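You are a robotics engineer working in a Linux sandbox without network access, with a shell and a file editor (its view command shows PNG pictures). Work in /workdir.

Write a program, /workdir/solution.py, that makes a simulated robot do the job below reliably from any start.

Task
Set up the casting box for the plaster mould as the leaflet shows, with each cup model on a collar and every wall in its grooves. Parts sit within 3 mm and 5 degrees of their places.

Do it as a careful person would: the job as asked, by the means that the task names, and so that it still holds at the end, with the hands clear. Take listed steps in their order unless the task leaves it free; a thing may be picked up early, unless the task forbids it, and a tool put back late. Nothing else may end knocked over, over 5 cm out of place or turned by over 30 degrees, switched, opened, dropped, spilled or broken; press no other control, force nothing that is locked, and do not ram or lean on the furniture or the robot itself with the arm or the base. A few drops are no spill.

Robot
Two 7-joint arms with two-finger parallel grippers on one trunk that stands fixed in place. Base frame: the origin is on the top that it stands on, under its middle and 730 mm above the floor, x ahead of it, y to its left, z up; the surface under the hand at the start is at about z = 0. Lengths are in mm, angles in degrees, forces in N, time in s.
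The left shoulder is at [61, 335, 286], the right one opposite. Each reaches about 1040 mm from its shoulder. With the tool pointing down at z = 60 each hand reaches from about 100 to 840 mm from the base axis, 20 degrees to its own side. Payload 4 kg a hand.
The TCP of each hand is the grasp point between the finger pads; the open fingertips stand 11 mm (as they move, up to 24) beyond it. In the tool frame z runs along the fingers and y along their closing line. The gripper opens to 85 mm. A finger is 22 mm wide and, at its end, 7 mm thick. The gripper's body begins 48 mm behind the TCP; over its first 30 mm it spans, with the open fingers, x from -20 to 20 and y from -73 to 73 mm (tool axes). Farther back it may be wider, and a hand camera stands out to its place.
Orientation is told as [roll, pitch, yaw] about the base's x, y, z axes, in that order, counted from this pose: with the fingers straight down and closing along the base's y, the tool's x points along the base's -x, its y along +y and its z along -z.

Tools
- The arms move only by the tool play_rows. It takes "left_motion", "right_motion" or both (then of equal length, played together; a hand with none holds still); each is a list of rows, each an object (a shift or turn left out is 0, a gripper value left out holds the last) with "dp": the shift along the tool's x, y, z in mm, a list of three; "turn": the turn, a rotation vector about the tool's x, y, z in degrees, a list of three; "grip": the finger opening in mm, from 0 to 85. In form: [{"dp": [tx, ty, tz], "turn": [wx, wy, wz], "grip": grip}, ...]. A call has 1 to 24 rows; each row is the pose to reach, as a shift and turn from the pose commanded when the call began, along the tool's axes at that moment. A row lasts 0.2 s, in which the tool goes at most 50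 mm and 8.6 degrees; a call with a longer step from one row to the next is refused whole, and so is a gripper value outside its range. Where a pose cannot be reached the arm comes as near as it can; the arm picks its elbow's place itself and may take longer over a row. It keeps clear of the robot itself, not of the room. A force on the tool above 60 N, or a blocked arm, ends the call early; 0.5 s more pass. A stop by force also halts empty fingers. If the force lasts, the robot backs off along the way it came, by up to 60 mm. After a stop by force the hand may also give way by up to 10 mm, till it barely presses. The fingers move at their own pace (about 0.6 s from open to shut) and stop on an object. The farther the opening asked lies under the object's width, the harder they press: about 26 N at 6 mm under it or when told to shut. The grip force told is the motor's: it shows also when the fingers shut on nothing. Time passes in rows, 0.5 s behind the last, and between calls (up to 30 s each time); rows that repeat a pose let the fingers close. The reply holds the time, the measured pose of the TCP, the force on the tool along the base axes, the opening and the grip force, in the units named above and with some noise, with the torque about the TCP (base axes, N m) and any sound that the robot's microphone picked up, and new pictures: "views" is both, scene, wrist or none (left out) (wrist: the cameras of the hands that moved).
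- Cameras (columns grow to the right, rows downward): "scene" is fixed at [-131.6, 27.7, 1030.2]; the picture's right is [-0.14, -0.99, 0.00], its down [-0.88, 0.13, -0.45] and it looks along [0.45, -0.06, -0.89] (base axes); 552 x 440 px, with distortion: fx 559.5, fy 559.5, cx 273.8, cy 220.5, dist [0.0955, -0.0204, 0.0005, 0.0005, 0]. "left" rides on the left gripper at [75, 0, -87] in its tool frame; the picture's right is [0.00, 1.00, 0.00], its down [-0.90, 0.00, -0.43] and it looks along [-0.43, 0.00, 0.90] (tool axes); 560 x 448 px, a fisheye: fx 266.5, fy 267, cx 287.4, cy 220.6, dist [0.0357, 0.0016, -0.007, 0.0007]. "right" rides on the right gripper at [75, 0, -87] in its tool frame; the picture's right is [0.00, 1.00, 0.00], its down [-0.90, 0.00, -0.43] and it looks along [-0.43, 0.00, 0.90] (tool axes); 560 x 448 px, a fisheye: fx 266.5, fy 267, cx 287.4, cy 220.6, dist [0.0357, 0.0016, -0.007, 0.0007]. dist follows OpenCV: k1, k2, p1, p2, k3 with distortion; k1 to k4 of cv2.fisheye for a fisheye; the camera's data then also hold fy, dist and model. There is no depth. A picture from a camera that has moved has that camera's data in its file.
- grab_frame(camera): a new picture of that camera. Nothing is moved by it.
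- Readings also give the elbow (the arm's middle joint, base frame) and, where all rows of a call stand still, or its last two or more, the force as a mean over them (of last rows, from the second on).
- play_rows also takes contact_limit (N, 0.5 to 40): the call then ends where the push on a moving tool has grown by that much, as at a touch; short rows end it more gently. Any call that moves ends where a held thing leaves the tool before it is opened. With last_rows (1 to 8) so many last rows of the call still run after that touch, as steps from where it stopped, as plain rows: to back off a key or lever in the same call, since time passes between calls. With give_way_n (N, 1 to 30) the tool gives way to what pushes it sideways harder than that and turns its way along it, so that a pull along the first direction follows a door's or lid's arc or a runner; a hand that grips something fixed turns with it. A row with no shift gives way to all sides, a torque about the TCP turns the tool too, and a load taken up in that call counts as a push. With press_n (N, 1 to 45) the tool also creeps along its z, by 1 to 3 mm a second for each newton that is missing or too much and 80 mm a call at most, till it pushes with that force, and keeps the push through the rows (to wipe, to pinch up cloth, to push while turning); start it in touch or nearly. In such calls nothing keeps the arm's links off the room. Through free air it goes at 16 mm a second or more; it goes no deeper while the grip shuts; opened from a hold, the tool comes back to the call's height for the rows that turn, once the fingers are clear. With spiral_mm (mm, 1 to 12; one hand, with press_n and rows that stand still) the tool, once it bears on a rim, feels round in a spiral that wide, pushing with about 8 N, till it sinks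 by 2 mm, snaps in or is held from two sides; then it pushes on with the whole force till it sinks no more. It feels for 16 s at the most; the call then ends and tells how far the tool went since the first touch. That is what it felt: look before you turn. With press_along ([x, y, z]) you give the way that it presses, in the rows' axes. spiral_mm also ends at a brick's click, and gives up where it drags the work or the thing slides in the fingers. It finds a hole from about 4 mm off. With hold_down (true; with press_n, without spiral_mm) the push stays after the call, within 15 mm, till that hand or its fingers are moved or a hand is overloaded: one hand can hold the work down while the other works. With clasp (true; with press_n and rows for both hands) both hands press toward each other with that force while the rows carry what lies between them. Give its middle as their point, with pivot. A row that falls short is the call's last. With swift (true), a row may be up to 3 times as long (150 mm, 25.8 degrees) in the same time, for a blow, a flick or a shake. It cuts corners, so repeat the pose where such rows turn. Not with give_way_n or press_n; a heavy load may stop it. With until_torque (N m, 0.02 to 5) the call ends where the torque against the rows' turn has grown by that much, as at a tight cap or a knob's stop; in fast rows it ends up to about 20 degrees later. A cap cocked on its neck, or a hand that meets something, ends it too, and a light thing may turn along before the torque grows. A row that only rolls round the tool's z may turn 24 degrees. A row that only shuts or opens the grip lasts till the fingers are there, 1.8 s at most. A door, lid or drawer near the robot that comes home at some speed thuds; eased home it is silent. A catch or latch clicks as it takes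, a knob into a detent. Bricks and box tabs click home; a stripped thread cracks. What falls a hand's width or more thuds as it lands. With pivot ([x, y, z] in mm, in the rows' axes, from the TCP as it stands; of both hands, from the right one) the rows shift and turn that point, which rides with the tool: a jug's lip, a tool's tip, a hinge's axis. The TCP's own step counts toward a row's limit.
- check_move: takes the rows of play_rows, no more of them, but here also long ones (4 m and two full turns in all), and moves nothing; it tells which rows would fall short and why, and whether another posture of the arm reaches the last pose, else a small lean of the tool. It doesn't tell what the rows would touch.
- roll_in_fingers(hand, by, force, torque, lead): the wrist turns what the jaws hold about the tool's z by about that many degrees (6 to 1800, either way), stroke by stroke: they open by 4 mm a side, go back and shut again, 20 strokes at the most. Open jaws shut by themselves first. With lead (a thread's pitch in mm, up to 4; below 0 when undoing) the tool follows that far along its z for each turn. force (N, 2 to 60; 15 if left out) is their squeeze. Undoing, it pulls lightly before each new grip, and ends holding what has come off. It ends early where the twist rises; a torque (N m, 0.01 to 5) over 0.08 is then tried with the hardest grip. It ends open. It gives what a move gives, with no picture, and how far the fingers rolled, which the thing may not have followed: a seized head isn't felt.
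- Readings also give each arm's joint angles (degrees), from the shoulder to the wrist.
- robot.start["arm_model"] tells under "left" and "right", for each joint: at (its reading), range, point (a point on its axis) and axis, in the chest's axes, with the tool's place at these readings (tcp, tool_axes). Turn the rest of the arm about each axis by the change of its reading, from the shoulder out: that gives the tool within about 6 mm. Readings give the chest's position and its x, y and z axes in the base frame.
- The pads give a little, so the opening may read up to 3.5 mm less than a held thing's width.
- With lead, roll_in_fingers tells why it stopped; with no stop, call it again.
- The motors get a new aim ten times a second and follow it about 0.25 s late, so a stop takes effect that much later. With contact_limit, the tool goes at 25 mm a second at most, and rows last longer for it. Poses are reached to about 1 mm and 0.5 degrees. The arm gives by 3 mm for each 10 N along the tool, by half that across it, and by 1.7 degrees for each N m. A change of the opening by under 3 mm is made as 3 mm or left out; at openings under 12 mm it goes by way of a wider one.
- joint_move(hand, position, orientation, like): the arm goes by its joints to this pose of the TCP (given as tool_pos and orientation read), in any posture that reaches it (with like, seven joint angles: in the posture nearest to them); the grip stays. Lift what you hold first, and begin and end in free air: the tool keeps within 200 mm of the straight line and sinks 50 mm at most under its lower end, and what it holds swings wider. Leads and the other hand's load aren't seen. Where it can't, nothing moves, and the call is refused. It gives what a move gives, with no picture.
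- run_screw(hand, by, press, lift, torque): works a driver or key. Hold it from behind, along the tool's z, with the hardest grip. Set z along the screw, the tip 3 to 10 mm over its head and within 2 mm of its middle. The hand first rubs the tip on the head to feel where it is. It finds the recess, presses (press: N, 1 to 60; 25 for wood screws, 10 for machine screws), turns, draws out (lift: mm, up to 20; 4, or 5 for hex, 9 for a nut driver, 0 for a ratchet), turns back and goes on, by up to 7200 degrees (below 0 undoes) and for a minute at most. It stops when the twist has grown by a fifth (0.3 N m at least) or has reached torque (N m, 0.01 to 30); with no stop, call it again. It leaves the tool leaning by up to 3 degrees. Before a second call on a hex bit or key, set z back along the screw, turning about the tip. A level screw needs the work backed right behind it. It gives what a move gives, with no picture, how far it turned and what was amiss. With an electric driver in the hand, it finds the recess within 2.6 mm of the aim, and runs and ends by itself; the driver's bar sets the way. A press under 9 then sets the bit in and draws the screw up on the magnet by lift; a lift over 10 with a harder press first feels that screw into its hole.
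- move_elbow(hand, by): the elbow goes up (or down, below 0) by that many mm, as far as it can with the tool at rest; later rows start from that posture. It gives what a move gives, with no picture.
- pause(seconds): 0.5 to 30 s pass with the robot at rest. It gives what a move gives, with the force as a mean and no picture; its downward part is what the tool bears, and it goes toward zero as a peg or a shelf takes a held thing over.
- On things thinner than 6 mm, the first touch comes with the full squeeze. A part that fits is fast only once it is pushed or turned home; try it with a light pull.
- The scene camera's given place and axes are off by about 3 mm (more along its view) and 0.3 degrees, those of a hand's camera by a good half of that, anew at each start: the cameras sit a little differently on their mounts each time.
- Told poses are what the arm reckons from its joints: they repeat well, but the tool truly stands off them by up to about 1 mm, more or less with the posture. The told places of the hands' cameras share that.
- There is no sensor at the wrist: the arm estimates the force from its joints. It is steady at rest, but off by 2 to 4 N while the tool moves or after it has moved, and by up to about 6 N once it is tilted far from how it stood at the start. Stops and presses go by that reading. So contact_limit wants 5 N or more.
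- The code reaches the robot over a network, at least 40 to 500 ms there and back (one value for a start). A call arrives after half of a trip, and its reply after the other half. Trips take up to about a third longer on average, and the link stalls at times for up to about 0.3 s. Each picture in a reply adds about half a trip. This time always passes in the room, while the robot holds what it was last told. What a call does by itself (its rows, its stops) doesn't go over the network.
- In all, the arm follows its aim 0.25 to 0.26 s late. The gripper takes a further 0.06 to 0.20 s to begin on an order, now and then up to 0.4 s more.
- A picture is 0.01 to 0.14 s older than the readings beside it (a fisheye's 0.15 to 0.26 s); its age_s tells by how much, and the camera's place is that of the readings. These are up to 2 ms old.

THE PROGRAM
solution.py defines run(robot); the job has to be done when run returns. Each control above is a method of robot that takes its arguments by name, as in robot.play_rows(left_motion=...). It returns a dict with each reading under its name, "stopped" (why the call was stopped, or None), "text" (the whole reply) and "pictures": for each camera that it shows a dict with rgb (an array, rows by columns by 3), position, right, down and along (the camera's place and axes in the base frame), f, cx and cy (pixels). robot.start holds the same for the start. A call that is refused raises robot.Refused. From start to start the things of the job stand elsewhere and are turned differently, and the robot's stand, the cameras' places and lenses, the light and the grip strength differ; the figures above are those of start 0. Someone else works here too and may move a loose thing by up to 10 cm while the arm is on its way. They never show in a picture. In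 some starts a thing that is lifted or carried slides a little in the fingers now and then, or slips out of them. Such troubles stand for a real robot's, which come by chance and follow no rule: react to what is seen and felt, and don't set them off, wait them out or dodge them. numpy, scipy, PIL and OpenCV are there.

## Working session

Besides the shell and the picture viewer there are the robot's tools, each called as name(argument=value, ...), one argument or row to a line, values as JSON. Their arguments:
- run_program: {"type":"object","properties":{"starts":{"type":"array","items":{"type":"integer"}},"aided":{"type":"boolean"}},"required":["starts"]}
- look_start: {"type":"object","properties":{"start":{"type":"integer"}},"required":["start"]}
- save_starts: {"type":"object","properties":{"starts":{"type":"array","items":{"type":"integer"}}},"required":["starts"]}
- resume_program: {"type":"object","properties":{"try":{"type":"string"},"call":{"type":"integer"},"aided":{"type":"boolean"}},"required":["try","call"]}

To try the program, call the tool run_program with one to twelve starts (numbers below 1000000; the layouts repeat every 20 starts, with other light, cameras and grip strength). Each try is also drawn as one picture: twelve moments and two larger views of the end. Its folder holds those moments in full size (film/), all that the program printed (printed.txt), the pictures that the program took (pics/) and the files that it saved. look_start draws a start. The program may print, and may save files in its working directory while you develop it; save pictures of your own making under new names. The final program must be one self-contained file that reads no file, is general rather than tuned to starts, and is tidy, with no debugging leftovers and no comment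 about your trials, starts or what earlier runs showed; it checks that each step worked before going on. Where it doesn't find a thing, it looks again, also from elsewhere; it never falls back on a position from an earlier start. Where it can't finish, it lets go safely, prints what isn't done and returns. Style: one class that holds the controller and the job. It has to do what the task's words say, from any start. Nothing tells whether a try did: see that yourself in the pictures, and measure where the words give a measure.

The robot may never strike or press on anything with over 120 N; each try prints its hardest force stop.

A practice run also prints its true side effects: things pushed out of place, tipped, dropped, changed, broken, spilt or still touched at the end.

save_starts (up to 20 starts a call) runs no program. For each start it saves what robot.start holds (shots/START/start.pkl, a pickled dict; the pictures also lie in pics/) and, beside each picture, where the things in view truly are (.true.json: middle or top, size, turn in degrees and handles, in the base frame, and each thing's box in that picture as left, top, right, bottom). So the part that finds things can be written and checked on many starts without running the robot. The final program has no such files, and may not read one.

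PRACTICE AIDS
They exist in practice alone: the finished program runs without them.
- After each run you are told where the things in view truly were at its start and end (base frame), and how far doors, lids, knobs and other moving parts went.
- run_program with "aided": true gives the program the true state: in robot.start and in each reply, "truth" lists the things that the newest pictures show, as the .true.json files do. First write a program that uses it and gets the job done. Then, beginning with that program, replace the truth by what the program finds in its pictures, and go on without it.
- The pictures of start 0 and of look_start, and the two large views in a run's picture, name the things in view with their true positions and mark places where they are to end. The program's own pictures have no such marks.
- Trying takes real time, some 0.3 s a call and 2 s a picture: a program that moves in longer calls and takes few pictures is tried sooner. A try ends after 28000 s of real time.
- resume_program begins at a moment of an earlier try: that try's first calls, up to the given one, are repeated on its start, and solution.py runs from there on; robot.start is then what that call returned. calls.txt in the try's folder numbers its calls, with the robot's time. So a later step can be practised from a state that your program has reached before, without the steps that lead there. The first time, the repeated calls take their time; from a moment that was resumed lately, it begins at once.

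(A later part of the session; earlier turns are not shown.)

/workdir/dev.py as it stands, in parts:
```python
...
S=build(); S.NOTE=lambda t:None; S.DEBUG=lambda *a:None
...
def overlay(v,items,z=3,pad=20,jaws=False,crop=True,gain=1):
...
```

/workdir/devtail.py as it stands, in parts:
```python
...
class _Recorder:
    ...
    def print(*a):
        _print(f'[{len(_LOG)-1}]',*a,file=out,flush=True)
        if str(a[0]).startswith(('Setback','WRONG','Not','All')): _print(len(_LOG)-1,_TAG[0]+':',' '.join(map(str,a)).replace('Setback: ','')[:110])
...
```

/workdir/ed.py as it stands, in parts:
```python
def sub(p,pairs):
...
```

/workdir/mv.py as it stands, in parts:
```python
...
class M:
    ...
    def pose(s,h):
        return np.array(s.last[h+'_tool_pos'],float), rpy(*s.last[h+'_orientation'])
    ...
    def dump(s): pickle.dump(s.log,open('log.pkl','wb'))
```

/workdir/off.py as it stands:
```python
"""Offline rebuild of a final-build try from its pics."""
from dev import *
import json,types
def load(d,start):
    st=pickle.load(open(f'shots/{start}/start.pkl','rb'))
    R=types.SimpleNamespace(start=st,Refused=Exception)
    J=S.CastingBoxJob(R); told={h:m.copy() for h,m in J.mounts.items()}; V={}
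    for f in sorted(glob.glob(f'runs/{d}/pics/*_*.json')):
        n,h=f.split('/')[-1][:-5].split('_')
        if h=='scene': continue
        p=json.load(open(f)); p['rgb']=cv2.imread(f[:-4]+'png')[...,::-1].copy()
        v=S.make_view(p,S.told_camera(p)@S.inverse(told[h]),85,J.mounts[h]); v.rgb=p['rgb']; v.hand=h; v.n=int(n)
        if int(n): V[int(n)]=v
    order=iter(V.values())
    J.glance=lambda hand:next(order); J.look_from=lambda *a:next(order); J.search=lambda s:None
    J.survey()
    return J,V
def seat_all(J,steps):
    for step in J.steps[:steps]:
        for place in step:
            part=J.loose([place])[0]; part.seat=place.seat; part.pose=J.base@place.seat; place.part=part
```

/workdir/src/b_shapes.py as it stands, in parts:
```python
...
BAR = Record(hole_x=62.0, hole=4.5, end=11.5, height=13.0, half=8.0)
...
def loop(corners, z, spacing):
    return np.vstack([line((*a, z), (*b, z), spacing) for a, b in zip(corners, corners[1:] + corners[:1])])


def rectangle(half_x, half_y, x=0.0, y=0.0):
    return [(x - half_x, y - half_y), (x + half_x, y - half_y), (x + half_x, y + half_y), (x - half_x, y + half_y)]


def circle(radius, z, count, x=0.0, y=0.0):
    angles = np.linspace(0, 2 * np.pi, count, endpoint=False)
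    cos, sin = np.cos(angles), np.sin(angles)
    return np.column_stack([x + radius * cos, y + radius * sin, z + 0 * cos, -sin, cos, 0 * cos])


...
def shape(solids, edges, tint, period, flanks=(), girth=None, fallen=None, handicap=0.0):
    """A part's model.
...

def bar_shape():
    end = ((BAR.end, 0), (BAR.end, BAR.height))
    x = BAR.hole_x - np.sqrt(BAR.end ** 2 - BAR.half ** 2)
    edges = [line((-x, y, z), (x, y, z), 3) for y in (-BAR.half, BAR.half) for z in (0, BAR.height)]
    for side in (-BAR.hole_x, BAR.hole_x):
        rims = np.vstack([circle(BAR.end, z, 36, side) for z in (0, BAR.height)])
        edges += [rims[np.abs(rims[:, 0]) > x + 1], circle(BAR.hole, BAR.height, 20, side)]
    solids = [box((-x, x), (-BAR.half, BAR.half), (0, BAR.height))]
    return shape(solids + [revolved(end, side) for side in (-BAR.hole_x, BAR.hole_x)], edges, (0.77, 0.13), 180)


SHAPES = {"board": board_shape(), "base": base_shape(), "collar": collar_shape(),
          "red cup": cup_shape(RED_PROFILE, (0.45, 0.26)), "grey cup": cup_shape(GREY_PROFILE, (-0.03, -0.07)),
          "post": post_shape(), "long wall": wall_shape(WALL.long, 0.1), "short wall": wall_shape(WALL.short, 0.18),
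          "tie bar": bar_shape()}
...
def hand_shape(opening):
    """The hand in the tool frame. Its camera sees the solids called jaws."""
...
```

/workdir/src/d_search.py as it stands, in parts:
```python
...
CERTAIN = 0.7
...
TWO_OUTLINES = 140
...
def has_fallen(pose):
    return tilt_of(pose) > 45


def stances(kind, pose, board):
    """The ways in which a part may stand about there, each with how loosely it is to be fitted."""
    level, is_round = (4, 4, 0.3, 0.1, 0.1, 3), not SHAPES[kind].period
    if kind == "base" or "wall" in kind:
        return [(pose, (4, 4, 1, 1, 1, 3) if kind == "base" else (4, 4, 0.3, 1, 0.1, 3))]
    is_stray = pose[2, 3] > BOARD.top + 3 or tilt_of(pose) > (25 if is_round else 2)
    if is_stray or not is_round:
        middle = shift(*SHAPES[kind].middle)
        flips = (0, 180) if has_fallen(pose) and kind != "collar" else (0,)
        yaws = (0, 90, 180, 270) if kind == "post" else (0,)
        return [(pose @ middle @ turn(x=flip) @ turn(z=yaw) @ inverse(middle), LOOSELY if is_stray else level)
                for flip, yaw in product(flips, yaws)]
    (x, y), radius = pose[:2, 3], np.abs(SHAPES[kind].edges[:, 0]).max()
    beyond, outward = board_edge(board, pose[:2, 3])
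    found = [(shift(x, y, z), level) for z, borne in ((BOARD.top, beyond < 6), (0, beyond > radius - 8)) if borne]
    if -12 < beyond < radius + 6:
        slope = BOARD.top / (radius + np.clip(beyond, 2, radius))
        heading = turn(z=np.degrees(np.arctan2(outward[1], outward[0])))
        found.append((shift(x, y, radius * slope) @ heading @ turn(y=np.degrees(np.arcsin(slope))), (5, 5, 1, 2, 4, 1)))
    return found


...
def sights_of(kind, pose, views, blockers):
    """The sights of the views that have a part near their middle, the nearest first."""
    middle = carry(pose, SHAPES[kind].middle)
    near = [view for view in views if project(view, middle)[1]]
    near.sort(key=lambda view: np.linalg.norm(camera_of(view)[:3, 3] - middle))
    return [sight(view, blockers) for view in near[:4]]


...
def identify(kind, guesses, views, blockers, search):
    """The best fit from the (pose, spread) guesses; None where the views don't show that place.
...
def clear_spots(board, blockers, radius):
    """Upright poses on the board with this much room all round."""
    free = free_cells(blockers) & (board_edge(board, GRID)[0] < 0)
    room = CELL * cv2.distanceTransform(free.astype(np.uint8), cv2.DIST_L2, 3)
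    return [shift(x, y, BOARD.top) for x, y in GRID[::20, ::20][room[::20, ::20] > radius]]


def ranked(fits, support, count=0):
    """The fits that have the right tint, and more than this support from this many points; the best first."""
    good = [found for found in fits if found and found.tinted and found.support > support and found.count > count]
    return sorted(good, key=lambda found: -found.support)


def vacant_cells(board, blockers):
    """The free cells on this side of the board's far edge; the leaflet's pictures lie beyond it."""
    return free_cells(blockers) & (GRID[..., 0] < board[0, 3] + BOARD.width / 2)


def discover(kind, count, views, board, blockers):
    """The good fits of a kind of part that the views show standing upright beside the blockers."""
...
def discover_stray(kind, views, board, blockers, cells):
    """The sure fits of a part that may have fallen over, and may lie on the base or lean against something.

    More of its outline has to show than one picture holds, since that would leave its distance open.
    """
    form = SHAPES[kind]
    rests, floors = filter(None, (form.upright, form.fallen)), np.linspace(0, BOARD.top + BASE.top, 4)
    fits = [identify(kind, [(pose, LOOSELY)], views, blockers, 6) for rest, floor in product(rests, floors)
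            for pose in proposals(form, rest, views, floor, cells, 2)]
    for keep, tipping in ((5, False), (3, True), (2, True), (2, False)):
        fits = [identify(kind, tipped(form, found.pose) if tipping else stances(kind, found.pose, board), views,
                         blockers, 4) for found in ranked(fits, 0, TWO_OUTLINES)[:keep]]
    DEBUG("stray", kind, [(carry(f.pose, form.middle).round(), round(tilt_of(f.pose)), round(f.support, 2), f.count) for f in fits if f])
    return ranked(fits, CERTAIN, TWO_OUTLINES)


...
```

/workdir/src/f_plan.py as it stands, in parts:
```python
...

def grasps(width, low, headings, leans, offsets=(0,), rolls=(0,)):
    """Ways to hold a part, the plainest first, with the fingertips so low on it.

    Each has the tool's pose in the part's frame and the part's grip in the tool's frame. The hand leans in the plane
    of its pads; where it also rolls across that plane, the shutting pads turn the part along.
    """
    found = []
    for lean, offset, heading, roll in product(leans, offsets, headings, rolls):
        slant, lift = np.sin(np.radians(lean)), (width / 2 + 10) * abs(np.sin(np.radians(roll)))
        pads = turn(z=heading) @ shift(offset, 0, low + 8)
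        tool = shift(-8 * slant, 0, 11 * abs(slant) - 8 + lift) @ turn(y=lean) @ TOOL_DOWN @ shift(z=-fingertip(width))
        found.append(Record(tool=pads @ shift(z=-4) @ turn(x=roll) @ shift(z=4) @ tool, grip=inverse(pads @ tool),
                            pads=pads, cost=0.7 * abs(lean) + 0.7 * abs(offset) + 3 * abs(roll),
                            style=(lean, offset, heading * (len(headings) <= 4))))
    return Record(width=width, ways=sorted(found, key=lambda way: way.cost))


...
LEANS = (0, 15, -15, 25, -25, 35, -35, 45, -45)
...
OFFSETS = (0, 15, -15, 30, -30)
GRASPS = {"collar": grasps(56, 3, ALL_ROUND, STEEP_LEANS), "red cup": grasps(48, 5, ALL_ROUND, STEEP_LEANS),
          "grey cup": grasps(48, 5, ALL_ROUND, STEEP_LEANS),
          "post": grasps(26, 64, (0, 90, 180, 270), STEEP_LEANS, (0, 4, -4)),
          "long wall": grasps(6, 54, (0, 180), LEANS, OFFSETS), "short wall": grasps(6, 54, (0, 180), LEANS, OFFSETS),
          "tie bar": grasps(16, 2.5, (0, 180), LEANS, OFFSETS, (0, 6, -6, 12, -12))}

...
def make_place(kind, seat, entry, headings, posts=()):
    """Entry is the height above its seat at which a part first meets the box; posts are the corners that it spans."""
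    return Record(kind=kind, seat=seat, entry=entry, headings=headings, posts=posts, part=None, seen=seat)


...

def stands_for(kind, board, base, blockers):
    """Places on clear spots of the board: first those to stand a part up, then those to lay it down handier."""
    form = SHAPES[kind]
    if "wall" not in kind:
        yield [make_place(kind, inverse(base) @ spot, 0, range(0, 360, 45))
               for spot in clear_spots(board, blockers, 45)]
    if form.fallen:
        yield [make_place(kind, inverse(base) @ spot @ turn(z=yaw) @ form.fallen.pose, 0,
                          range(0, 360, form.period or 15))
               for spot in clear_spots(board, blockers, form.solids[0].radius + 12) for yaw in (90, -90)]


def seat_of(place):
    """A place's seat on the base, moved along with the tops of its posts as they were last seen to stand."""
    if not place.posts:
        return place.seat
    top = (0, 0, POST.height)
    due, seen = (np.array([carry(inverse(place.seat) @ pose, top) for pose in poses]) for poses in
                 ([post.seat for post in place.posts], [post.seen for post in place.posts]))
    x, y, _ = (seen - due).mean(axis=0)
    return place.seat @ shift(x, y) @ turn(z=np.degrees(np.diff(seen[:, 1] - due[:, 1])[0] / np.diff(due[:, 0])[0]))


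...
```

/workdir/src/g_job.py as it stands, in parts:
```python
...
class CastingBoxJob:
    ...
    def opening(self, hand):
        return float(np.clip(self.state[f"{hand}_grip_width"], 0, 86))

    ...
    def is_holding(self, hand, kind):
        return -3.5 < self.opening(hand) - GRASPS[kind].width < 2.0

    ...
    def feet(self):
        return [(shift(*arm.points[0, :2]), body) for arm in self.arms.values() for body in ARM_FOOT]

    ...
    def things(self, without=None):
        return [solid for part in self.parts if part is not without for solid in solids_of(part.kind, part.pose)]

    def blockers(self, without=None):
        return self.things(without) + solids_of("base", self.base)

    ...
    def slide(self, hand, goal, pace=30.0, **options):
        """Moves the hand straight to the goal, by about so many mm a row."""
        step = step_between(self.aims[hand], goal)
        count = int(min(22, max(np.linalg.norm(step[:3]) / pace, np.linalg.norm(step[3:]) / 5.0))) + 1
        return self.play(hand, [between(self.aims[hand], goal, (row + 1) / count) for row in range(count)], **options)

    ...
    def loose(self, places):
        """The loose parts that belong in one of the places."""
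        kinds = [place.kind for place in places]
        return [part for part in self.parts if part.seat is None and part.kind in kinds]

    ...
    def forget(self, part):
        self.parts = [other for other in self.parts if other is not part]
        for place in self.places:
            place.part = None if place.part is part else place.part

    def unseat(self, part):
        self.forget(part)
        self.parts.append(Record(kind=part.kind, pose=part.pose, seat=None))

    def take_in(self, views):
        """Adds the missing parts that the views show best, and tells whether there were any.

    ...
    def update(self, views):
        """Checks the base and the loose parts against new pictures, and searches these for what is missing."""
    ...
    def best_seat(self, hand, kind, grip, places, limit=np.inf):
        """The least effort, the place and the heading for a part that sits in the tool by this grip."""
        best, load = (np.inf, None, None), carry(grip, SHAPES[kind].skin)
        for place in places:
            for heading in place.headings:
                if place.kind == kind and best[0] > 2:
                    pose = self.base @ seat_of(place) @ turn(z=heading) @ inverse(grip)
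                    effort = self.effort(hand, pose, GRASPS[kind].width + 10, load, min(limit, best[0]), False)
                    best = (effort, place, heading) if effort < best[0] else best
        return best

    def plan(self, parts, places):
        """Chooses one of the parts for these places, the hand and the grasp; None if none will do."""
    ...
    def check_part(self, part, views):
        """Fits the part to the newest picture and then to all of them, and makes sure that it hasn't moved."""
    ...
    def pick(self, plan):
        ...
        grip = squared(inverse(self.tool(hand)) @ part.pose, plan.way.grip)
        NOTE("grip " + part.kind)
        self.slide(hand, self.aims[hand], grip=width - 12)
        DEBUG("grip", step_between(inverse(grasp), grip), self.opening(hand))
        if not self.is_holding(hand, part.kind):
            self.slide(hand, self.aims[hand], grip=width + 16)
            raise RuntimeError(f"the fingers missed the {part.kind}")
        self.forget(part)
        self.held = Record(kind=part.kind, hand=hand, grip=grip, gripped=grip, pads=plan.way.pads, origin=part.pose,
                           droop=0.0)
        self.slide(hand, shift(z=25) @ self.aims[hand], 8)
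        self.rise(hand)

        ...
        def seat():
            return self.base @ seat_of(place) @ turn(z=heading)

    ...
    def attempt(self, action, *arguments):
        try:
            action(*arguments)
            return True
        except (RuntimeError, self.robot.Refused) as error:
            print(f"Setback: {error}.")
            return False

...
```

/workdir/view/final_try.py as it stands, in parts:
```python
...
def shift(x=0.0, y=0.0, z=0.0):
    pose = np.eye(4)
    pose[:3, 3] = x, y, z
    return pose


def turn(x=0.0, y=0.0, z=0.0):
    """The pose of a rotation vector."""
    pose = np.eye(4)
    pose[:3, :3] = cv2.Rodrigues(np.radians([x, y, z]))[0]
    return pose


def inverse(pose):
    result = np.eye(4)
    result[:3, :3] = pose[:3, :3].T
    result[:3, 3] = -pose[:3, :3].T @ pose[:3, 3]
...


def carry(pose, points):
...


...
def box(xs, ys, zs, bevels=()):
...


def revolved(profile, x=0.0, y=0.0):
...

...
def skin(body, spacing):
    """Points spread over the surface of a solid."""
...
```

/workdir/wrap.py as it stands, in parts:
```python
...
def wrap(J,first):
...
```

View /workdir/view/a.png

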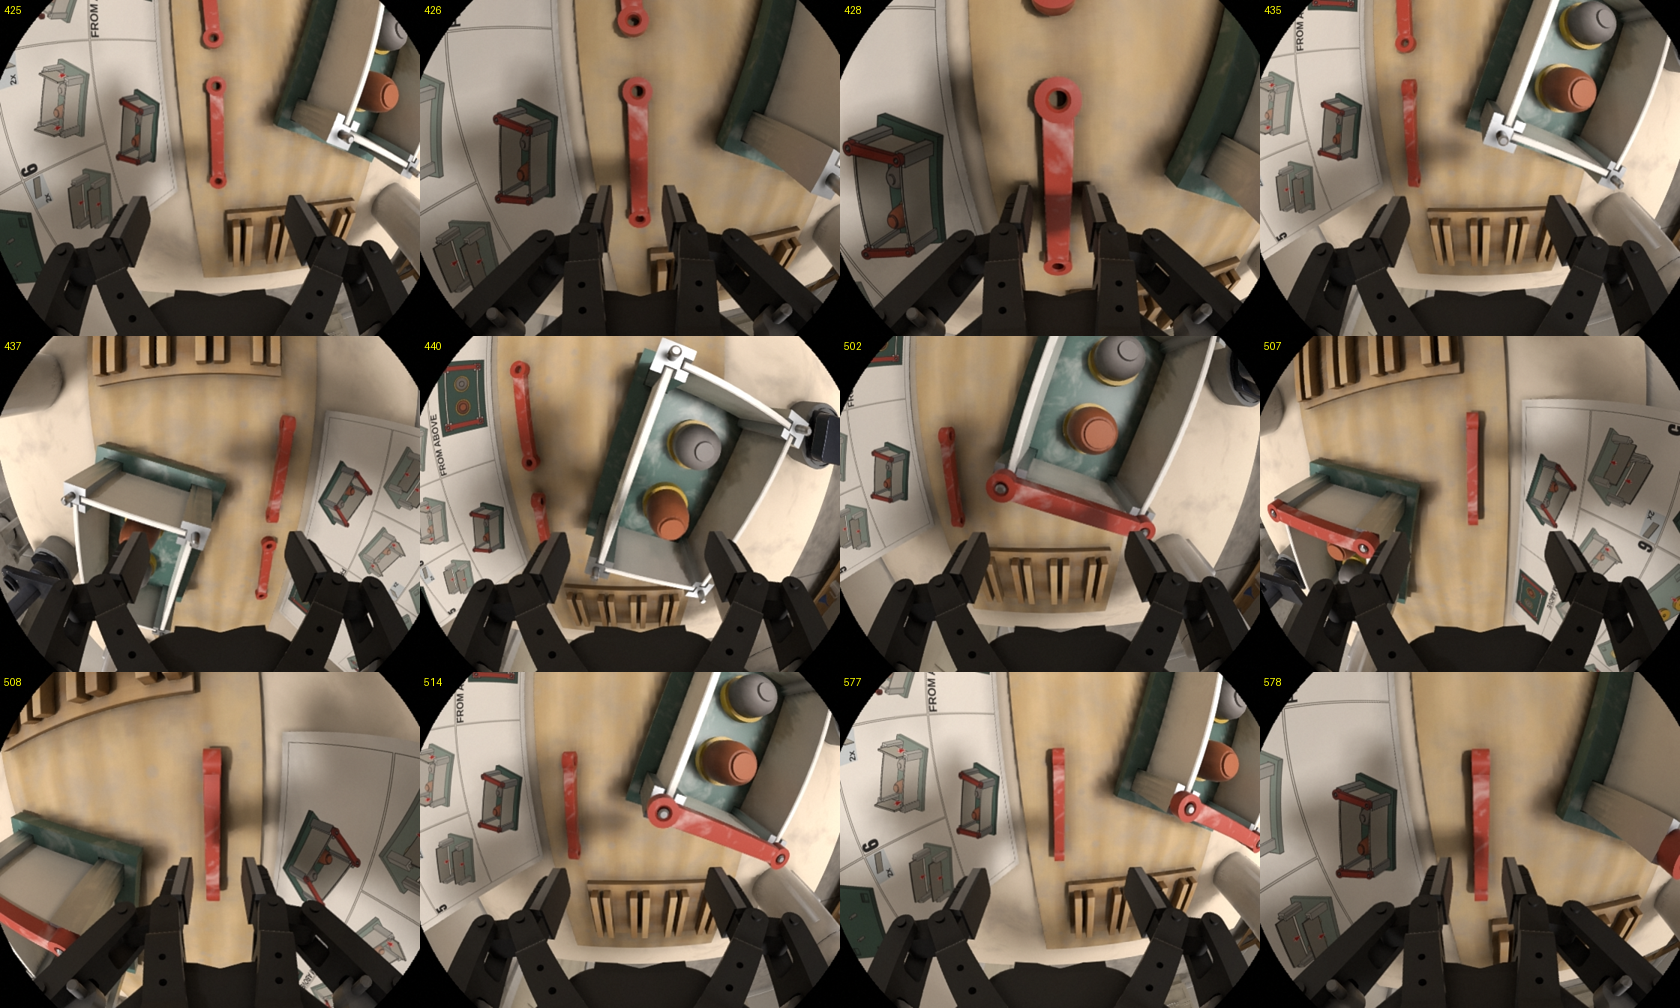

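```bash
cd /workdir && grep -n "GRASPS\|is_holding\|best_seat" src/*.py | cut -c1-170; sed -n 83,109p src/b_shapes.py; sed -n 147,200p src/b_shapes.py; cat ed.py
```

```text
src/f_plan.py:26:GRASPS = {"collar": grasps(56, 3, ALL_ROUND, STEEP_LEANS), "red cup": grasps(48, 5, ALL_ROUND, STEEP_LEANS),
src/g_job.py:51:    def is_holding(self, hand, kind):
src/g_job.py:52:        return -3.5 < self.opening(hand) - GRASPS[kind].width < 2.0
src/g_job.py:97:        return self.held is not None and self.held.hand == hand and not self.is_holding(hand, self.held.kind)
src/g_job.py:370:    def best_seat(self, hand, kind, grip, places, limit=np.inf):
src/g_job.py:377:                    effort = self.effort(hand, pose, GRASPS[kind].width + 10, load, min(limit, best[0]), False)
src/g_job.py:384:                   for way in GRASPS[part.kind].ways for hand in HANDS]
src/g_job.py:389:                cost += self.effort(hand, part.pose @ way.tool, GRASPS[part.kind].width + 16,
src/g_job.py:393:                        seats[key] = self.best_seat(hand, part.kind, way.grip, places)[0]
src/g_job.py:426:        hand, part, grasp, width = plan.hand, plan.part, plan.way.tool, GRASPS[plan.part.kind].width
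src/g_job.py:449:        if not self.is_holding(hand, part.kind):
src/g_job.py:526:        _, place, heading = self.best_seat(hand, held.kind, held.grip, places)
src/g_job.py:565:        self.slide(hand, self.aims[hand], grip=GRASPS[held.kind].width + 10)
src/g_job.py:608:                _, stand, heading = self.best_seat(plan.hand, kind, self.held.grip, stands)

def base_shape():
    x, y = BASE.length / 2, BASE.width / 2
    pin = ((BASE.pin_radius, BASE.top), (BASE.pin_radius, BASE.pin_top))
    top = [loop(rectangle(x, y), BASE.top, 3)]
    top += [loop(rectangle(BASE.socket / 2, BASE.socket / 2, a * BASE.socket_x, b * BASE.socket_y), BASE.top, 4)
            for a, b in product((-1, 1), repeat=2)]
    pins = [circle(BASE.pin_radius, BASE.pin_top - 1, 12, a * BASE.pin_x) for a in (-1, 1)]
    return shape([box((-x, x), (-y, y), (0, BASE.top))] + [revolved(pin, a * BASE.pin_x) for a in (-1, 1)],
                 [*top, *pins, loop(rectangle(x, y), 0, 8)], (-0.28, -0.05), 180,
                 [flank(pin, 4, a * BASE.pin_x) for a in (-1, 1)], top)


def collar_shape():
    profile = ((COLLAR.radius, 0), (COLLAR.radius, COLLAR.height))
    rims = [circle(radius, z, count) for z in (COLLAR.height, 0) for radius, count in
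            ((COLLAR.radius, 72), (COLLAR.hole, 20))]
    return shape([revolved(profile)], rims, (0.11, 0.75), 0, [flank(profile, 3)], rims[:3],
                 on_its_side(profile, COLLAR.radius))


def cup_shape(profile, tint):
    foot, top = circle(*profile[0], 60), circle(*profile[-1], 36)
    return shape([revolved(profile)], [foot, top], tint, 0, [flank(profile, 1.5)], [foot, circle(*profile[2], 60)],
                 on_its_side(profile, profile[0][0]))




def solids_of(kind, pose):
    return [(pose, body) for body in SHAPES[kind].solids]


def assembly(parts):
    """The base and the parts that are seated on it, as one shape."""
    base, seated = SHAPES["base"], [(SHAPES[part.kind], part.seat) for part in parts if part.seat is not None]
    edges = [np.hstack([carry(seat, form.edges[:, :3]), form.edges[:, 3:] @ seat[:3, :3].T]) for form, seat in seated]
    solids = [solid(carry(seat, body.corners)) for form, seat in seated for body in form.solids]
    return Record(edges=np.vstack([base.edges, *edges]), solids=base.solids + solids, flanks=base.flanks, handicap=0.0)


def fingertip(opening):
    """How far the fingertips stand beyond the TCP; they swing on links."""
    return 11.0 + 0.95 * (np.sqrt(57.15 ** 2 - (opening / 2 - 4.9) ** 2) - 43.0)


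@lru_cache(maxsize=None)
def hand_shape(opening):
    """The hand in the tool frame. Its camera sees the solids called jaws."""
    g, tip = opening / 2, fingertip(opening)
    elbow = (62.0 + 0.07 * (85 - opening), -87.0 + 0.27 * (85 - opening))
    outer = [(g + 3, tip - 39), (g + 14, tip - 38), (g + 33, tip - 49), (g + 33, tip - 57), (elbow[0] + 7, elbow[1]),
             (elbow[0], elbow[1] - 8), (30, -92)]
    inner = [(g + 1, tip - 46), (g + 16, tip - 46), (21, -80), (5, -80)]
    jaws = [box((-20, 20), (-24, 24), (-102, -50)), box((-20, 20), (-38, 38), (-102, -60))]
    for side in (-1, 1):
        jaws += [box((-11, 11), (side * g, side * (g + 7)), (tip - 40, tip)),
                 box((-9, 9), (side * (g + 6), side * (g + 14)), (tip - 42, tip - 7)),
                 solid([(x, side * y, z) for y, z in outer for x in (-14, 14)]),
                 solid([(x, side * y, z) for y, z in inner for x in (-20, 20)])]
    body = [revolved(((39, -100), (42, -250))), box((58, 94), (-16, 16), (-116, -84)),
            box((30, 62), (-6, 6), (-128, -100)), box((-59, -35), (-22, 22), (-122, -84)),
            box((30, 80), (-48, 48), (-170, -140))]
    return Record(jaws=jaws, skin=np.vstack([skin(b, 6.0) for b in jaws] + [skin(b, 12.0) for b in body]))


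def pads_shape(opening):
    """The edges of the wide open finger pads that the hand's camera sees best, in the tool frame."""
    g, edges = opening / 2 + 0.4, []
    for side in (-1, 1):
        inner, outer = side * g, side * (g + 6.5)
        edges += [line((-7, inner, 11.9), (7, inner, 11.9), 1), line((-11.4, inner, -24), (-11.4, inner, 4), 1.5),
                  line((9.7, inner, 9.85), (9.7, outer, 9.85), 0.5), line((10.7, outer, -2), (10.7, outer, 8), 1)]
    return Record(solids=[], edges=np.vstack(edges), flanks=np.zeros((0, 6)))
def sub(p,pairs):
    p='/workdir/src/'+p; s=open(p).read()
    for a,b in pairs:
        if isinstance(a,tuple):
            i=s.index(a[0]); j=s.index(a[1],i) if a[1] else len(s); s=s[:i]+b+s[j:]
        else:
            assert a in s,a
            s=s.replace(a,b)
    open(p,'w').write(s)
```

```bash
cd /workdir && python - <<'E'
from ed import sub
sub('b_shapes.py',[('''def bar_shape():
    end =''','''def bar_shape():
    """A bar that has fallen stands on its edge."""
    end ='''),
('''        edges += [rims[np.abs(rims[:, 0]) > x + 1], circle(BAR.hole, BAR.height, 20, side)]
    solids = [box((-x, x), (-BAR.half, BAR.half), (0, BAR.height))]
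    return shape(solids + [revolved(end, side) for side in (-BAR.hole_x, BAR.hole_x)], edges, (0.77, 0.13), 180)
''','''        edges += [rims[np.abs(rims[:, 0]) > x + 1]] + [circle(BAR.hole, z, 20, side) for z in (0, BAR.height)]
    solids = [box((-x, x), (-BAR.half, BAR.half), (0, BAR.height))]
    solids += [revolved(end, side) for side in (-BAR.hole_x, BAR.hole_x)]
    on_edge = Record(pose=shift(0, BAR.height / 2, BAR.end) @ turn(x=90), period=180,
                     girth=loop(rectangle(BAR.hole_x + BAR.end, BAR.height / 2), BAR.end + BAR.half, 2))
    return shape(solids, edges, (0.77, 0.13), 180, fallen=on_edge)
''')])
sub('d_search.py',[('has_fallen(pose) and kind != "collar" else','has_fallen(pose) and kind not in ("collar", "tie bar") else')])
sub('f_plan.py',[('''def grasps(width, low, headings, leans, offsets=(0,), rolls=(0,)):
    """Ways to hold a part, the plainest first, with the fingertips so low on it.
''','''def grasps(width, low, headings, leans, offsets=(0,), rolls=(0,), rest=np.eye(4)):
    """Ways to hold a part, with the fingertips so low on it as it lies in that rest.
'''),
('pads = turn(z=heading) @ shift(offset, 0, low + 8)','pads = inverse(rest) @ turn(z=heading) @ shift(offset, 0, low + 8)'),
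('''                            pads=pads, cost=0.7 * abs(lean) + 0.7 * abs(offset) + 3 * abs(roll),
                            style=(lean, offset, heading * (len(headings) <= 4))))
    return Record(width=width, ways=sorted(found, key=lambda way: way.cost))
''','''                            pads=pads, width=width, cost=0.7 * abs(lean) + 0.7 * abs(offset) + 3 * abs(roll),
                            style=(width, lean, offset, heading * (len(headings) <= 4))))
    return found
'''),
('''          "tie bar": grasps(16, 2.5, (0, 180), LEANS, OFFSETS, (0, 6, -6, 12, -12))}''',
'''          "tie bar": (grasps(16, 2.5, (0, 180), LEANS, OFFSETS, (0, 6, -6, 12, -12)) +
                      grasps(13, 9, (0, 180), LEANS, OFFSETS, (0, 6, -6), SHAPES["tie bar"].fallen.pose))}'''),
(('def stands_for','def seat_of'),'''def stands_for(kind, board, base, blockers):
    """Places on clear spots of the board: first those to stand a part up, then those to lay it down handier.

    A bar that stood on its edge is let go of aslant, so that it sinks onto its face.
    """
    form = SHAPES[kind]
    half = np.ptp(form.skin[:, 0]) / 2
    if "wall" not in kind:
        yield [make_place(kind, inverse(base) @ spot, 0, range(0, 360, 45))
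               for spot in clear_spots(board, blockers, max(45, half + 12))]
    if form.fallen:
        slants = [shift(z=9) @ turn(x=slant) for slant in (45, -45)] if kind == "tie bar" else [np.eye(4)]
        spots = clear_spots(board, blockers, max(form.solids[0].radius, half) + 12)
        yield [make_place(kind, inverse(base) @ spot @ turn(z=yaw) @ slant @ form.fallen.pose, 0,
                          range(0, 360, form.period or 15)) for spot, yaw, slant in product(spots, (90, -90), slants)]


''')])
sub('g_job.py',[('''    def is_holding(self, hand, kind):
        return -3.5 < self.opening(hand) - GRASPS[kind].width < 2.0''','''    def is_holding(self, hand, width):
        return -3.5 < self.opening(hand) - width < 2.0'''),
('self.is_holding(hand, self.held.kind)','self.is_holding(hand, self.held.width)'),
('''    def best_seat(self, hand, kind, grip, places, limit=np.inf):
        """The least effort, the place and the heading for a part that sits in the tool by this grip."""
        best, load = (np.inf, None, None), carry(grip, SHAPES[kind].skin)''','''    def best_seat(self, hand, kind, hold, places):
        """The least effort, the place and the heading for a part that is held with this grip and width."""
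        best, load = (np.inf, None, None), carry(hold.grip, SHAPES[kind].skin)'''),
('''turn(z=heading) @ inverse(grip)
                    effort = self.effort(hand, pose, GRASPS[kind].width + 10, load, min(limit, best[0]), False)''','''turn(z=heading) @ inverse(hold.grip)
                    effort = self.effort(hand, pose, hold.width + 10, load, best[0], False)'''),
('for way in GRASPS[part.kind].ways for hand','for way in GRASPS[part.kind] for hand'),
('part.pose @ way.tool, GRASPS[part.kind].width + 16,','part.pose @ way.tool, way.width + 16,'),
('self.best_seat(hand, part.kind, way.grip, places)','self.best_seat(hand, part.kind, way, places)'),
('plan.way.tool, GRASPS[plan.part.kind].width','plan.way.tool, plan.way.width'),
('self.is_holding(hand, part.kind)','self.is_holding(hand, width)'),
('''pads=plan.way.pads, origin=part.pose,
                           droop=0.0)''','''pads=plan.way.pads, width=width,
                           origin=part.pose, droop=0.0)'''),
('self.best_seat(hand, held.kind, held.grip, places)','self.best_seat(hand, held.kind, held, places)'),
('grip=GRASPS[held.kind].width + 10','grip=held.width + 10'),
('self.best_seat(plan.hand, kind, self.held.grip, stands)','self.best_seat(plan.hand, kind, self.held, stands)')])
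E
cat > t78.py <<'E'
from off import *
import time
J,V=load('057_start355',355)
seat_all(J,5)
bar=min(J.loose(J.steps[5]),key=lambda p:-p.pose[1,3]); J.forget(bar); J.tried=[('left',V[428].tool)]; J.parked={'right'}; J.active='left'
pickle.dump({k:v for k,v in J.__dict__.items() if k in ('arms','mounts','steps','places','board','base','held','parts','bays','tried','snags','parked','active')},open('state355.pkl','wb'))
def D(*a): print('   ',*a)
S.DEBUG=D
def show(p): return f'mid {S.carry(p,S.SHAPES["tie bar"].middle)} x {p[:3,0]} z {p[:3,2]}'
t=time.time(); J.update([V[435],V[437]]); print(time.time()-t)
for p in J.loose(J.steps[5]): print(show(p.pose))
part=J.loose(J.steps[5])[-1]
for a,b in ((507,508),(577,578)):
    V[b].opening=32
    try: J.check_part(part,[V[a],V[b]]); print('ok')
    except RuntimeError as e: print(e)
    print(show(part.pose))
for stands in S.stands_for('tie bar',J.board,J.base,J.blockers()+J.bays):
    t=time.time(); plan=J.plan([part],stands); print(len(stands),time.time()-t,plan and (plan.cost,plan.hand,plan.way.style))
    if plan:
        e,st,h=J.best_seat(plan.hand,'tie bar',plan.way,stands); T=J.base@st.seat@S.turn(z=h); print(e,show(T),S.carry(T,S.SHAPES['tie bar'].skin)[:,2].min())
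        tool=T@S.inverse(plan.way.grip); print(tool[:3,2],[S.carry(tool,S.hand_shape(o).skin)[:,2].min() for o in (13,23)])
E
python t78.py
```

```text
    base [ 0.36 -0.4  -0.21 -0.17 -0.2  -0.14] 0.78 1660
    stray tie bar [(array([414., 175.,  22.]), 88, np.float64(0.7), 446), (array([414., 175.,  22.]), 88, np.float64(0.7), 446)]
    found tie bar [407.69 175.47  21.89] 88 0.7
22.389427423477173
mid [415.77  -5.3   17.69] x [-0.03  1.   -0.  ] z [-0.  0.  1.]
mid [414.17 175.05  22.17] x [ 0.07  1.   -0.01] z [ 1.   -0.06  0.04]
    part [ 0.09  0.25 -0.03  1.04  0.03  2.36] 0.92 222
    part [-0.3  -0.07 -0.08  0.28  0.02  2.68] 0.91 451
ok
mid [414.05 174.86  22.2 ] x [ 0.06  1.   -0.01] z [ 1.   -0.06  0.02]
    part [ 0.24 -0.29  0.08  0.66  0.28 -1.24] 0.92 222
    part [ 0.24 -0.05 -0.    0.06 -0.   -1.72] 0.94 454
ok
mid [414.16 175.36  21.77] x [ 0.06  1.   -0.01] z [ 1.   -0.06  0.01]
8 15.267883777618408 None
32 1.9621598720550537 (np.float64(15.287051841021285), 'left', (13, 0, 0, 180))
6.278070693780575 mid [ 341.87 -160.     29.13] x [-0. -1.  0.] z [-0.71 -0.   -0.71] 16.403805922287443
[ 0.71  0.   -0.71] [np.float64(17.818019484660542), np.float64(14.524302661975671)]
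```

```bash
cd /workdir && cat > t79.py <<'E'
from off import *
import time
J,V=load('057_start355',355)
seat_all(J,5)
bar=min(J.loose(J.steps[5]),key=lambda p:-p.pose[1,3]); J.forget(bar); J.tried=[('left',V[428].tool)]
def D(*a): print('   ',*a)
S.DEBUG=D
P=S.shift(413.5,175,12)@S.turn(z=87)@S.SHAPES['tie bar'].fallen.pose
ns=[n for n in V if 435<=n<=600 and S.sights_of('tie bar',P,[V[n]],[])]
print([(n,round(f.support,2),f.count) for n in ns if (f:=S.identify('tie bar',[(P,S.LOOSELY)],[V[n]],J.blockers(),4))])
for g in ((435,437),(435,437,440,442,444),(514,516),(514,516,518,520),(502,504),(584,586),(584,586,588,590)):
    vs=[V[n] for n in g]
    print(g,'upright',[(f.pose[:3,3].round(),round(f.support,2)) for f in S.discover('tie bar',1,vs,J.board,J.blockers())])
    S.discover_stray('tie bar',vs,J.board,J.blockers(),S.vacant_cells(J.board,J.things()+J.feet()+J.bays))
f=S.identify('tie bar',[(P,S.LOOSELY)],[V[435],V[437]],J.blockers(),4)
ims=[overlay(V[n],[('tie bar',f.pose,[])],z=4) for n in (435,437,507)]
H=max(i.shape[0] for i in ims); cv2.imwrite('view/a.png',np.hstack([np.pad(i,((0,H-i.shape[0]),(0,0),(0,0))) for i in ims])[...,::-1])
E
python t79.py | sed 's/np.float64//g; s/array//g'
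```

```text
[(435, (0.68), 223), (437, (0.73), 223), (440, (0.78), 106), (442, (0.8), 222), (444, (0.79), 175), (447, (0.75), 223), (453, (0.78), 223), (461, (0.75), 98), (463, (0.74), 203), (469, (0.71), 164), (490, 0.0, 97), (491, 0.0, 92), (497, (0.81), 126), (502, (0.79), 223), (504, (0.81), 222), (507, (0.93), 235), (508, (0.91), 223), (514, (0.69), 223), (516, (0.72), 223), (518, (0.78), 106), (520, (0.79), 223), (522, (0.74), 223), (525, (0.74), 223), (530, (0.81), 122), (535, (0.69), 90), (538, (0.75), 224), (542, (0.67), 81), (557, (0.77), 100), (559, (0.79), 223), (568, (0.71), 169), (570, (0.72), 131), (577, (0.96), 233), (578, (0.92), 222), (584, (0.68), 223), (586, (0.72), 223), (588, (0.75), 104), (590, (0.8), 223), (592, (0.74), 223), (594, (0.75), 223), (600, (0.79), 121)]
(435, 437) upright []
    stray tie bar [(([414., 175.,  22.]), 88, (0.7), 446), (([414., 175.,  22.]), 88, (0.7), 446)]
(435, 437, 440, 442, 444) upright []
    stray tie bar [(([414., 175.,  22.]), 87, (0.74), 837), (([414., 175.,  22.]), 87, (0.74), 837)]
(514, 516) upright []
    stray tie bar [(([414., 175.,  22.]), 87, (0.7), 446), (([414., 175.,  22.]), 87, (0.7), 446)]
(514, 516, 518, 520) upright []
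    stray tie bar [(([414., 175.,  22.]), 87, (0.73), 775), (([414., 175.,  22.]), 87, (0.73), 775)]
(502, 504) upright [(([418., 175.,  12.]), (0.52))]
    stray tie bar [(([414., 175.,  22.]), 88, (0.79), 446), (([414., 175.,  22.]), 88, (0.79), 446)]
(584, 586) upright []
    stray tie bar [(([414., 175.,  22.]), 88, (0.7), 446), (([414., 175.,  22.]), 88, (0.7), 446)]
(584, 586, 588, 590) upright []
    stray tie bar [(([414., 175.,  23.]), 87, (0.73), 772), (([414., 175.,  23.]), 87, (0.73), 772)]
```

View /workdir/view/a.png

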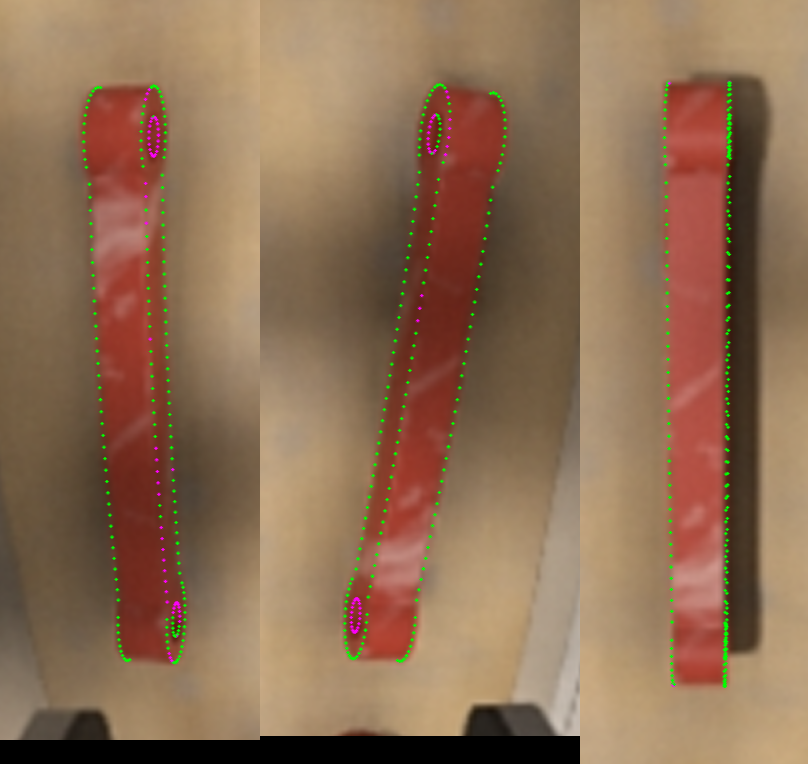

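```bash
cd /workdir && python - <<'E'
from ed import sub
sub('d_search.py',[('''    More of its outline has to show than one picture holds, since that would leave its distance open.
''','''    More of its outline has to show than one picture holds, since that would leave its distance open. A bar's inner
    edges are red on red and hardly show, but its tint makes up for that.
'''),('return ranked(fits, CERTAIN, TWO_OUTLINES)','return ranked(fits, CERTAIN - 0.1 * (kind == "tie bar"), TWO_OUTLINES)')])
sub('g_job.py',[('''        if not self.is_holding(hand, width):
            self.slide(hand, self.aims[hand], grip=width + 16)
            raise RuntimeError(f"the fingers missed the {part.kind}")
        self.forget(part)
''','''        self.forget(part)
        if not self.is_holding(hand, width):
            self.slide(hand, self.aims[hand], grip=width + 16)
            raise RuntimeError(f"the fingers missed the {part.kind}")
''')])
E
cat > mkr355.py <<'E'
from dev import *
from wrap import wrap
import types
J=types.SimpleNamespace(**pickle.load(open('state355.pkl','rb')))
wrap(J,'self.attempt(self.recover)')
E
python mkr355.py; awk '$1>=345 && $1<=400' runs/057_start355/calls.txt | awk '{printf "%s %s %s; ", $1,$2,substr($4,1,5)}'; python - <<'E'
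import json
for n in (425,426,428,435): 
    j=json.load(open(f'/workdir/runs/057_start355/pics/{n}_left.json')); print(n,{k:v for k,v in j.items() if k not in('right','down','along','dist')})
E
```

```text
4424
345 969.5 check; 346 970.8 play_; 347 972.2 play_; 348 973.7 play_; 349 976.9 play_; 350 978.7 play_; 351 980.4 play_; 352 982.0 play_; 353 983.2 play_; 354 985.0 play_; 355 989.7 joint; 356 992.8 joint; 357 994.6 joint; 358 994.9 check; 359 996.1 play_; 360 998.0 play_; 361 1000.2 play_; 362 1001.8 play_; 363 1003.2 play_; 364 1004.7 play_; 365 1006.7 play_; 366 1007.9 play_; 367 1013.3 play_; 368 1015.4 play_; 369 1017.2 play_; 370 1019.0 play_; 371 1023.8 joint; 372 1025.0 play_; 373 1035.5 joint; 374 1036.8 play_; 375 1050.8 joint; 376 1051.1 check; 377 1052.4 play_; 378 1054.2 play_; 379 1055.7 play_; 380 1058.9 play_; 381 1060.7 play_; 382 1062.3 play_; 383 1063.9 play_; 384 1065.0 play_; 385 1066.6 play_; 386 1068.1 joint; 387 1069.4 play_; 388 1079.7 joint; 389 1080.9 play_; 390 1119.0 joint; 391 1120.2 play_; 392 1130.8 joint; 393 1132.0 play_; 394 1145.2 joint; 395 1146.4 play_; 396 1187.3 joint; 397 1188.5 play_; 398 1225.8 joint; 399 1232.9 joint; 400 1234.5 joint; 425 {'position': [413.3, 100.0, 262.1], 'f': 266.5, 'cx': 287.4, 'cy': 220.6, 'fy': 267.0, 'model': 'fisheye', 'age_s': 0.214}
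426 {'position': [413.4, 99.8, 185.3], 'f': 266.5, 'cx': 287.4, 'cy': 220.6, 'fy': 267.0, 'model': 'fisheye', 'age_s': 0.209}
428 {'position': [413.1, 100.4, 125.2], 'f': 266.5, 'cx': 287.4, 'cy': 220.6, 'fy': 267.0, 'model': 'fisheye', 'age_s': 0.196}
435 {'position': [330.4, 100.6, 266.6], 'f': 266.5, 'cx': 287.4, 'cy': 220.6, 'fy': 267.0, 'model': 'fisheye', 'age_s': 0.211}
```

resume_program(
  try="057_start355",
  call=385,
)

```text
start 355: the program ran to its end; ended at 1227 s after 50 calls; force stops 0; side effects: none; picture: runs/059_start355/film.png
truly, at the start (base frame, mm): casting base middle [220.0, 72.0, 36.0], turned -109.0 degrees; model collar middle [222.0, -122.0, 19.0], turned -5.0 degrees; cup model middle [144.0, -326.0, 33.0], turned -115.0 degrees; model collar middle [210.0, -220.0, 19.0], turned -90.0 degrees; cup model middle [393.0, -322.0, 32.0], turned -100.0 degrees; corner post middle [300.0, -130.0, 68.0], turned -98.0 degrees; corner post middle [300.0, -215.0, 68.0], turned -93.0 degrees; corner post middle [385.0, -130.0, 68.0], turned 2.0 degrees; corner post middle [385.0, -215.0, 68.0], turned 7.0 degrees; long wall middle [385.0, 355.0, 66.0], turned -90.0 degrees; long wall middle [325.0, 355.0, 66.0], turned -90.0 degrees; short wall middle [265.0, 355.0, 66.0], turned -90.0 degrees; short wall middle [205.0, 355.0, 66.0], turned -90.0 degrees; tie bar middle [415.0, 175.0, 19.0], turned -92.0 degrees; tie bar middle [415.0, -5.0, 19.0], turned -88.0 degrees; blue t-shirt middle [278.0, -526.0, 32.0], its own corners (two of the hem, then the upper outer ends) [[199.0, -530.0, 1.0], [271.0, -522.0, 1.0], [327.0, -624.0, 1.0], [223.0, -449.0, 1.0]], the middle of its top edge [362.0, -548.0, 5.0],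 20% lying open
truly, at the end (base frame, mm): casting base middle [220.0, 72.0, 36.0], turned -109.0 degrees; model collar middle [234.0, 111.0, 39.0], turned 35.0 degrees; cup model middle [234.0, 111.0, 72.0], turned -149.0 degrees; model collar middle [206.0, 34.0, 39.0], turned -109.0 degrees; cup model middle [207.0, 33.0, 66.0], turned -119.0 degrees; corner post middle [308.0, 145.0, 77.0], turned 161.0 degrees; corner post middle [229.0, -97.0, 36.0], turned -109.0 degrees; corner post middle [131.0, -1.0, 77.0], turned -19.0 degrees; corner post middle [195.0, 184.0, 77.0], turned -109.0 degrees; long wall middle [276.0, 53.0, 74.0], turned 71.0 degrees; long wall middle [163.0, 92.0, 74.0], turned -110.0 degrees; short wall middle [252.0, 165.0, 74.0], turned 161.0 degrees; short wall middle [187.0, -20.0, 74.0], turned 161.0 degrees; tie bar middle [187.0, -21.0, 123.0], turned -19.0 degrees; tie bar middle [253.0, 166.0, 124.0], turned -19.0 degrees; blue t-shirt middle [278.0, -526.0, 32.0], its own corners (two of the hem, then the upper outer ends) [[199.0, -530.0, 1.0], [271.0, -522.0, 1.0], [327.0, -624.0, 1.0], [223.0, -449.0, 1.0]], the middle of its top edge [362.0, -548.0, 5.0], 20% lying open
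50 check: All parts are in their places.
real 112 cpu 36 calls 51 pics 18
```

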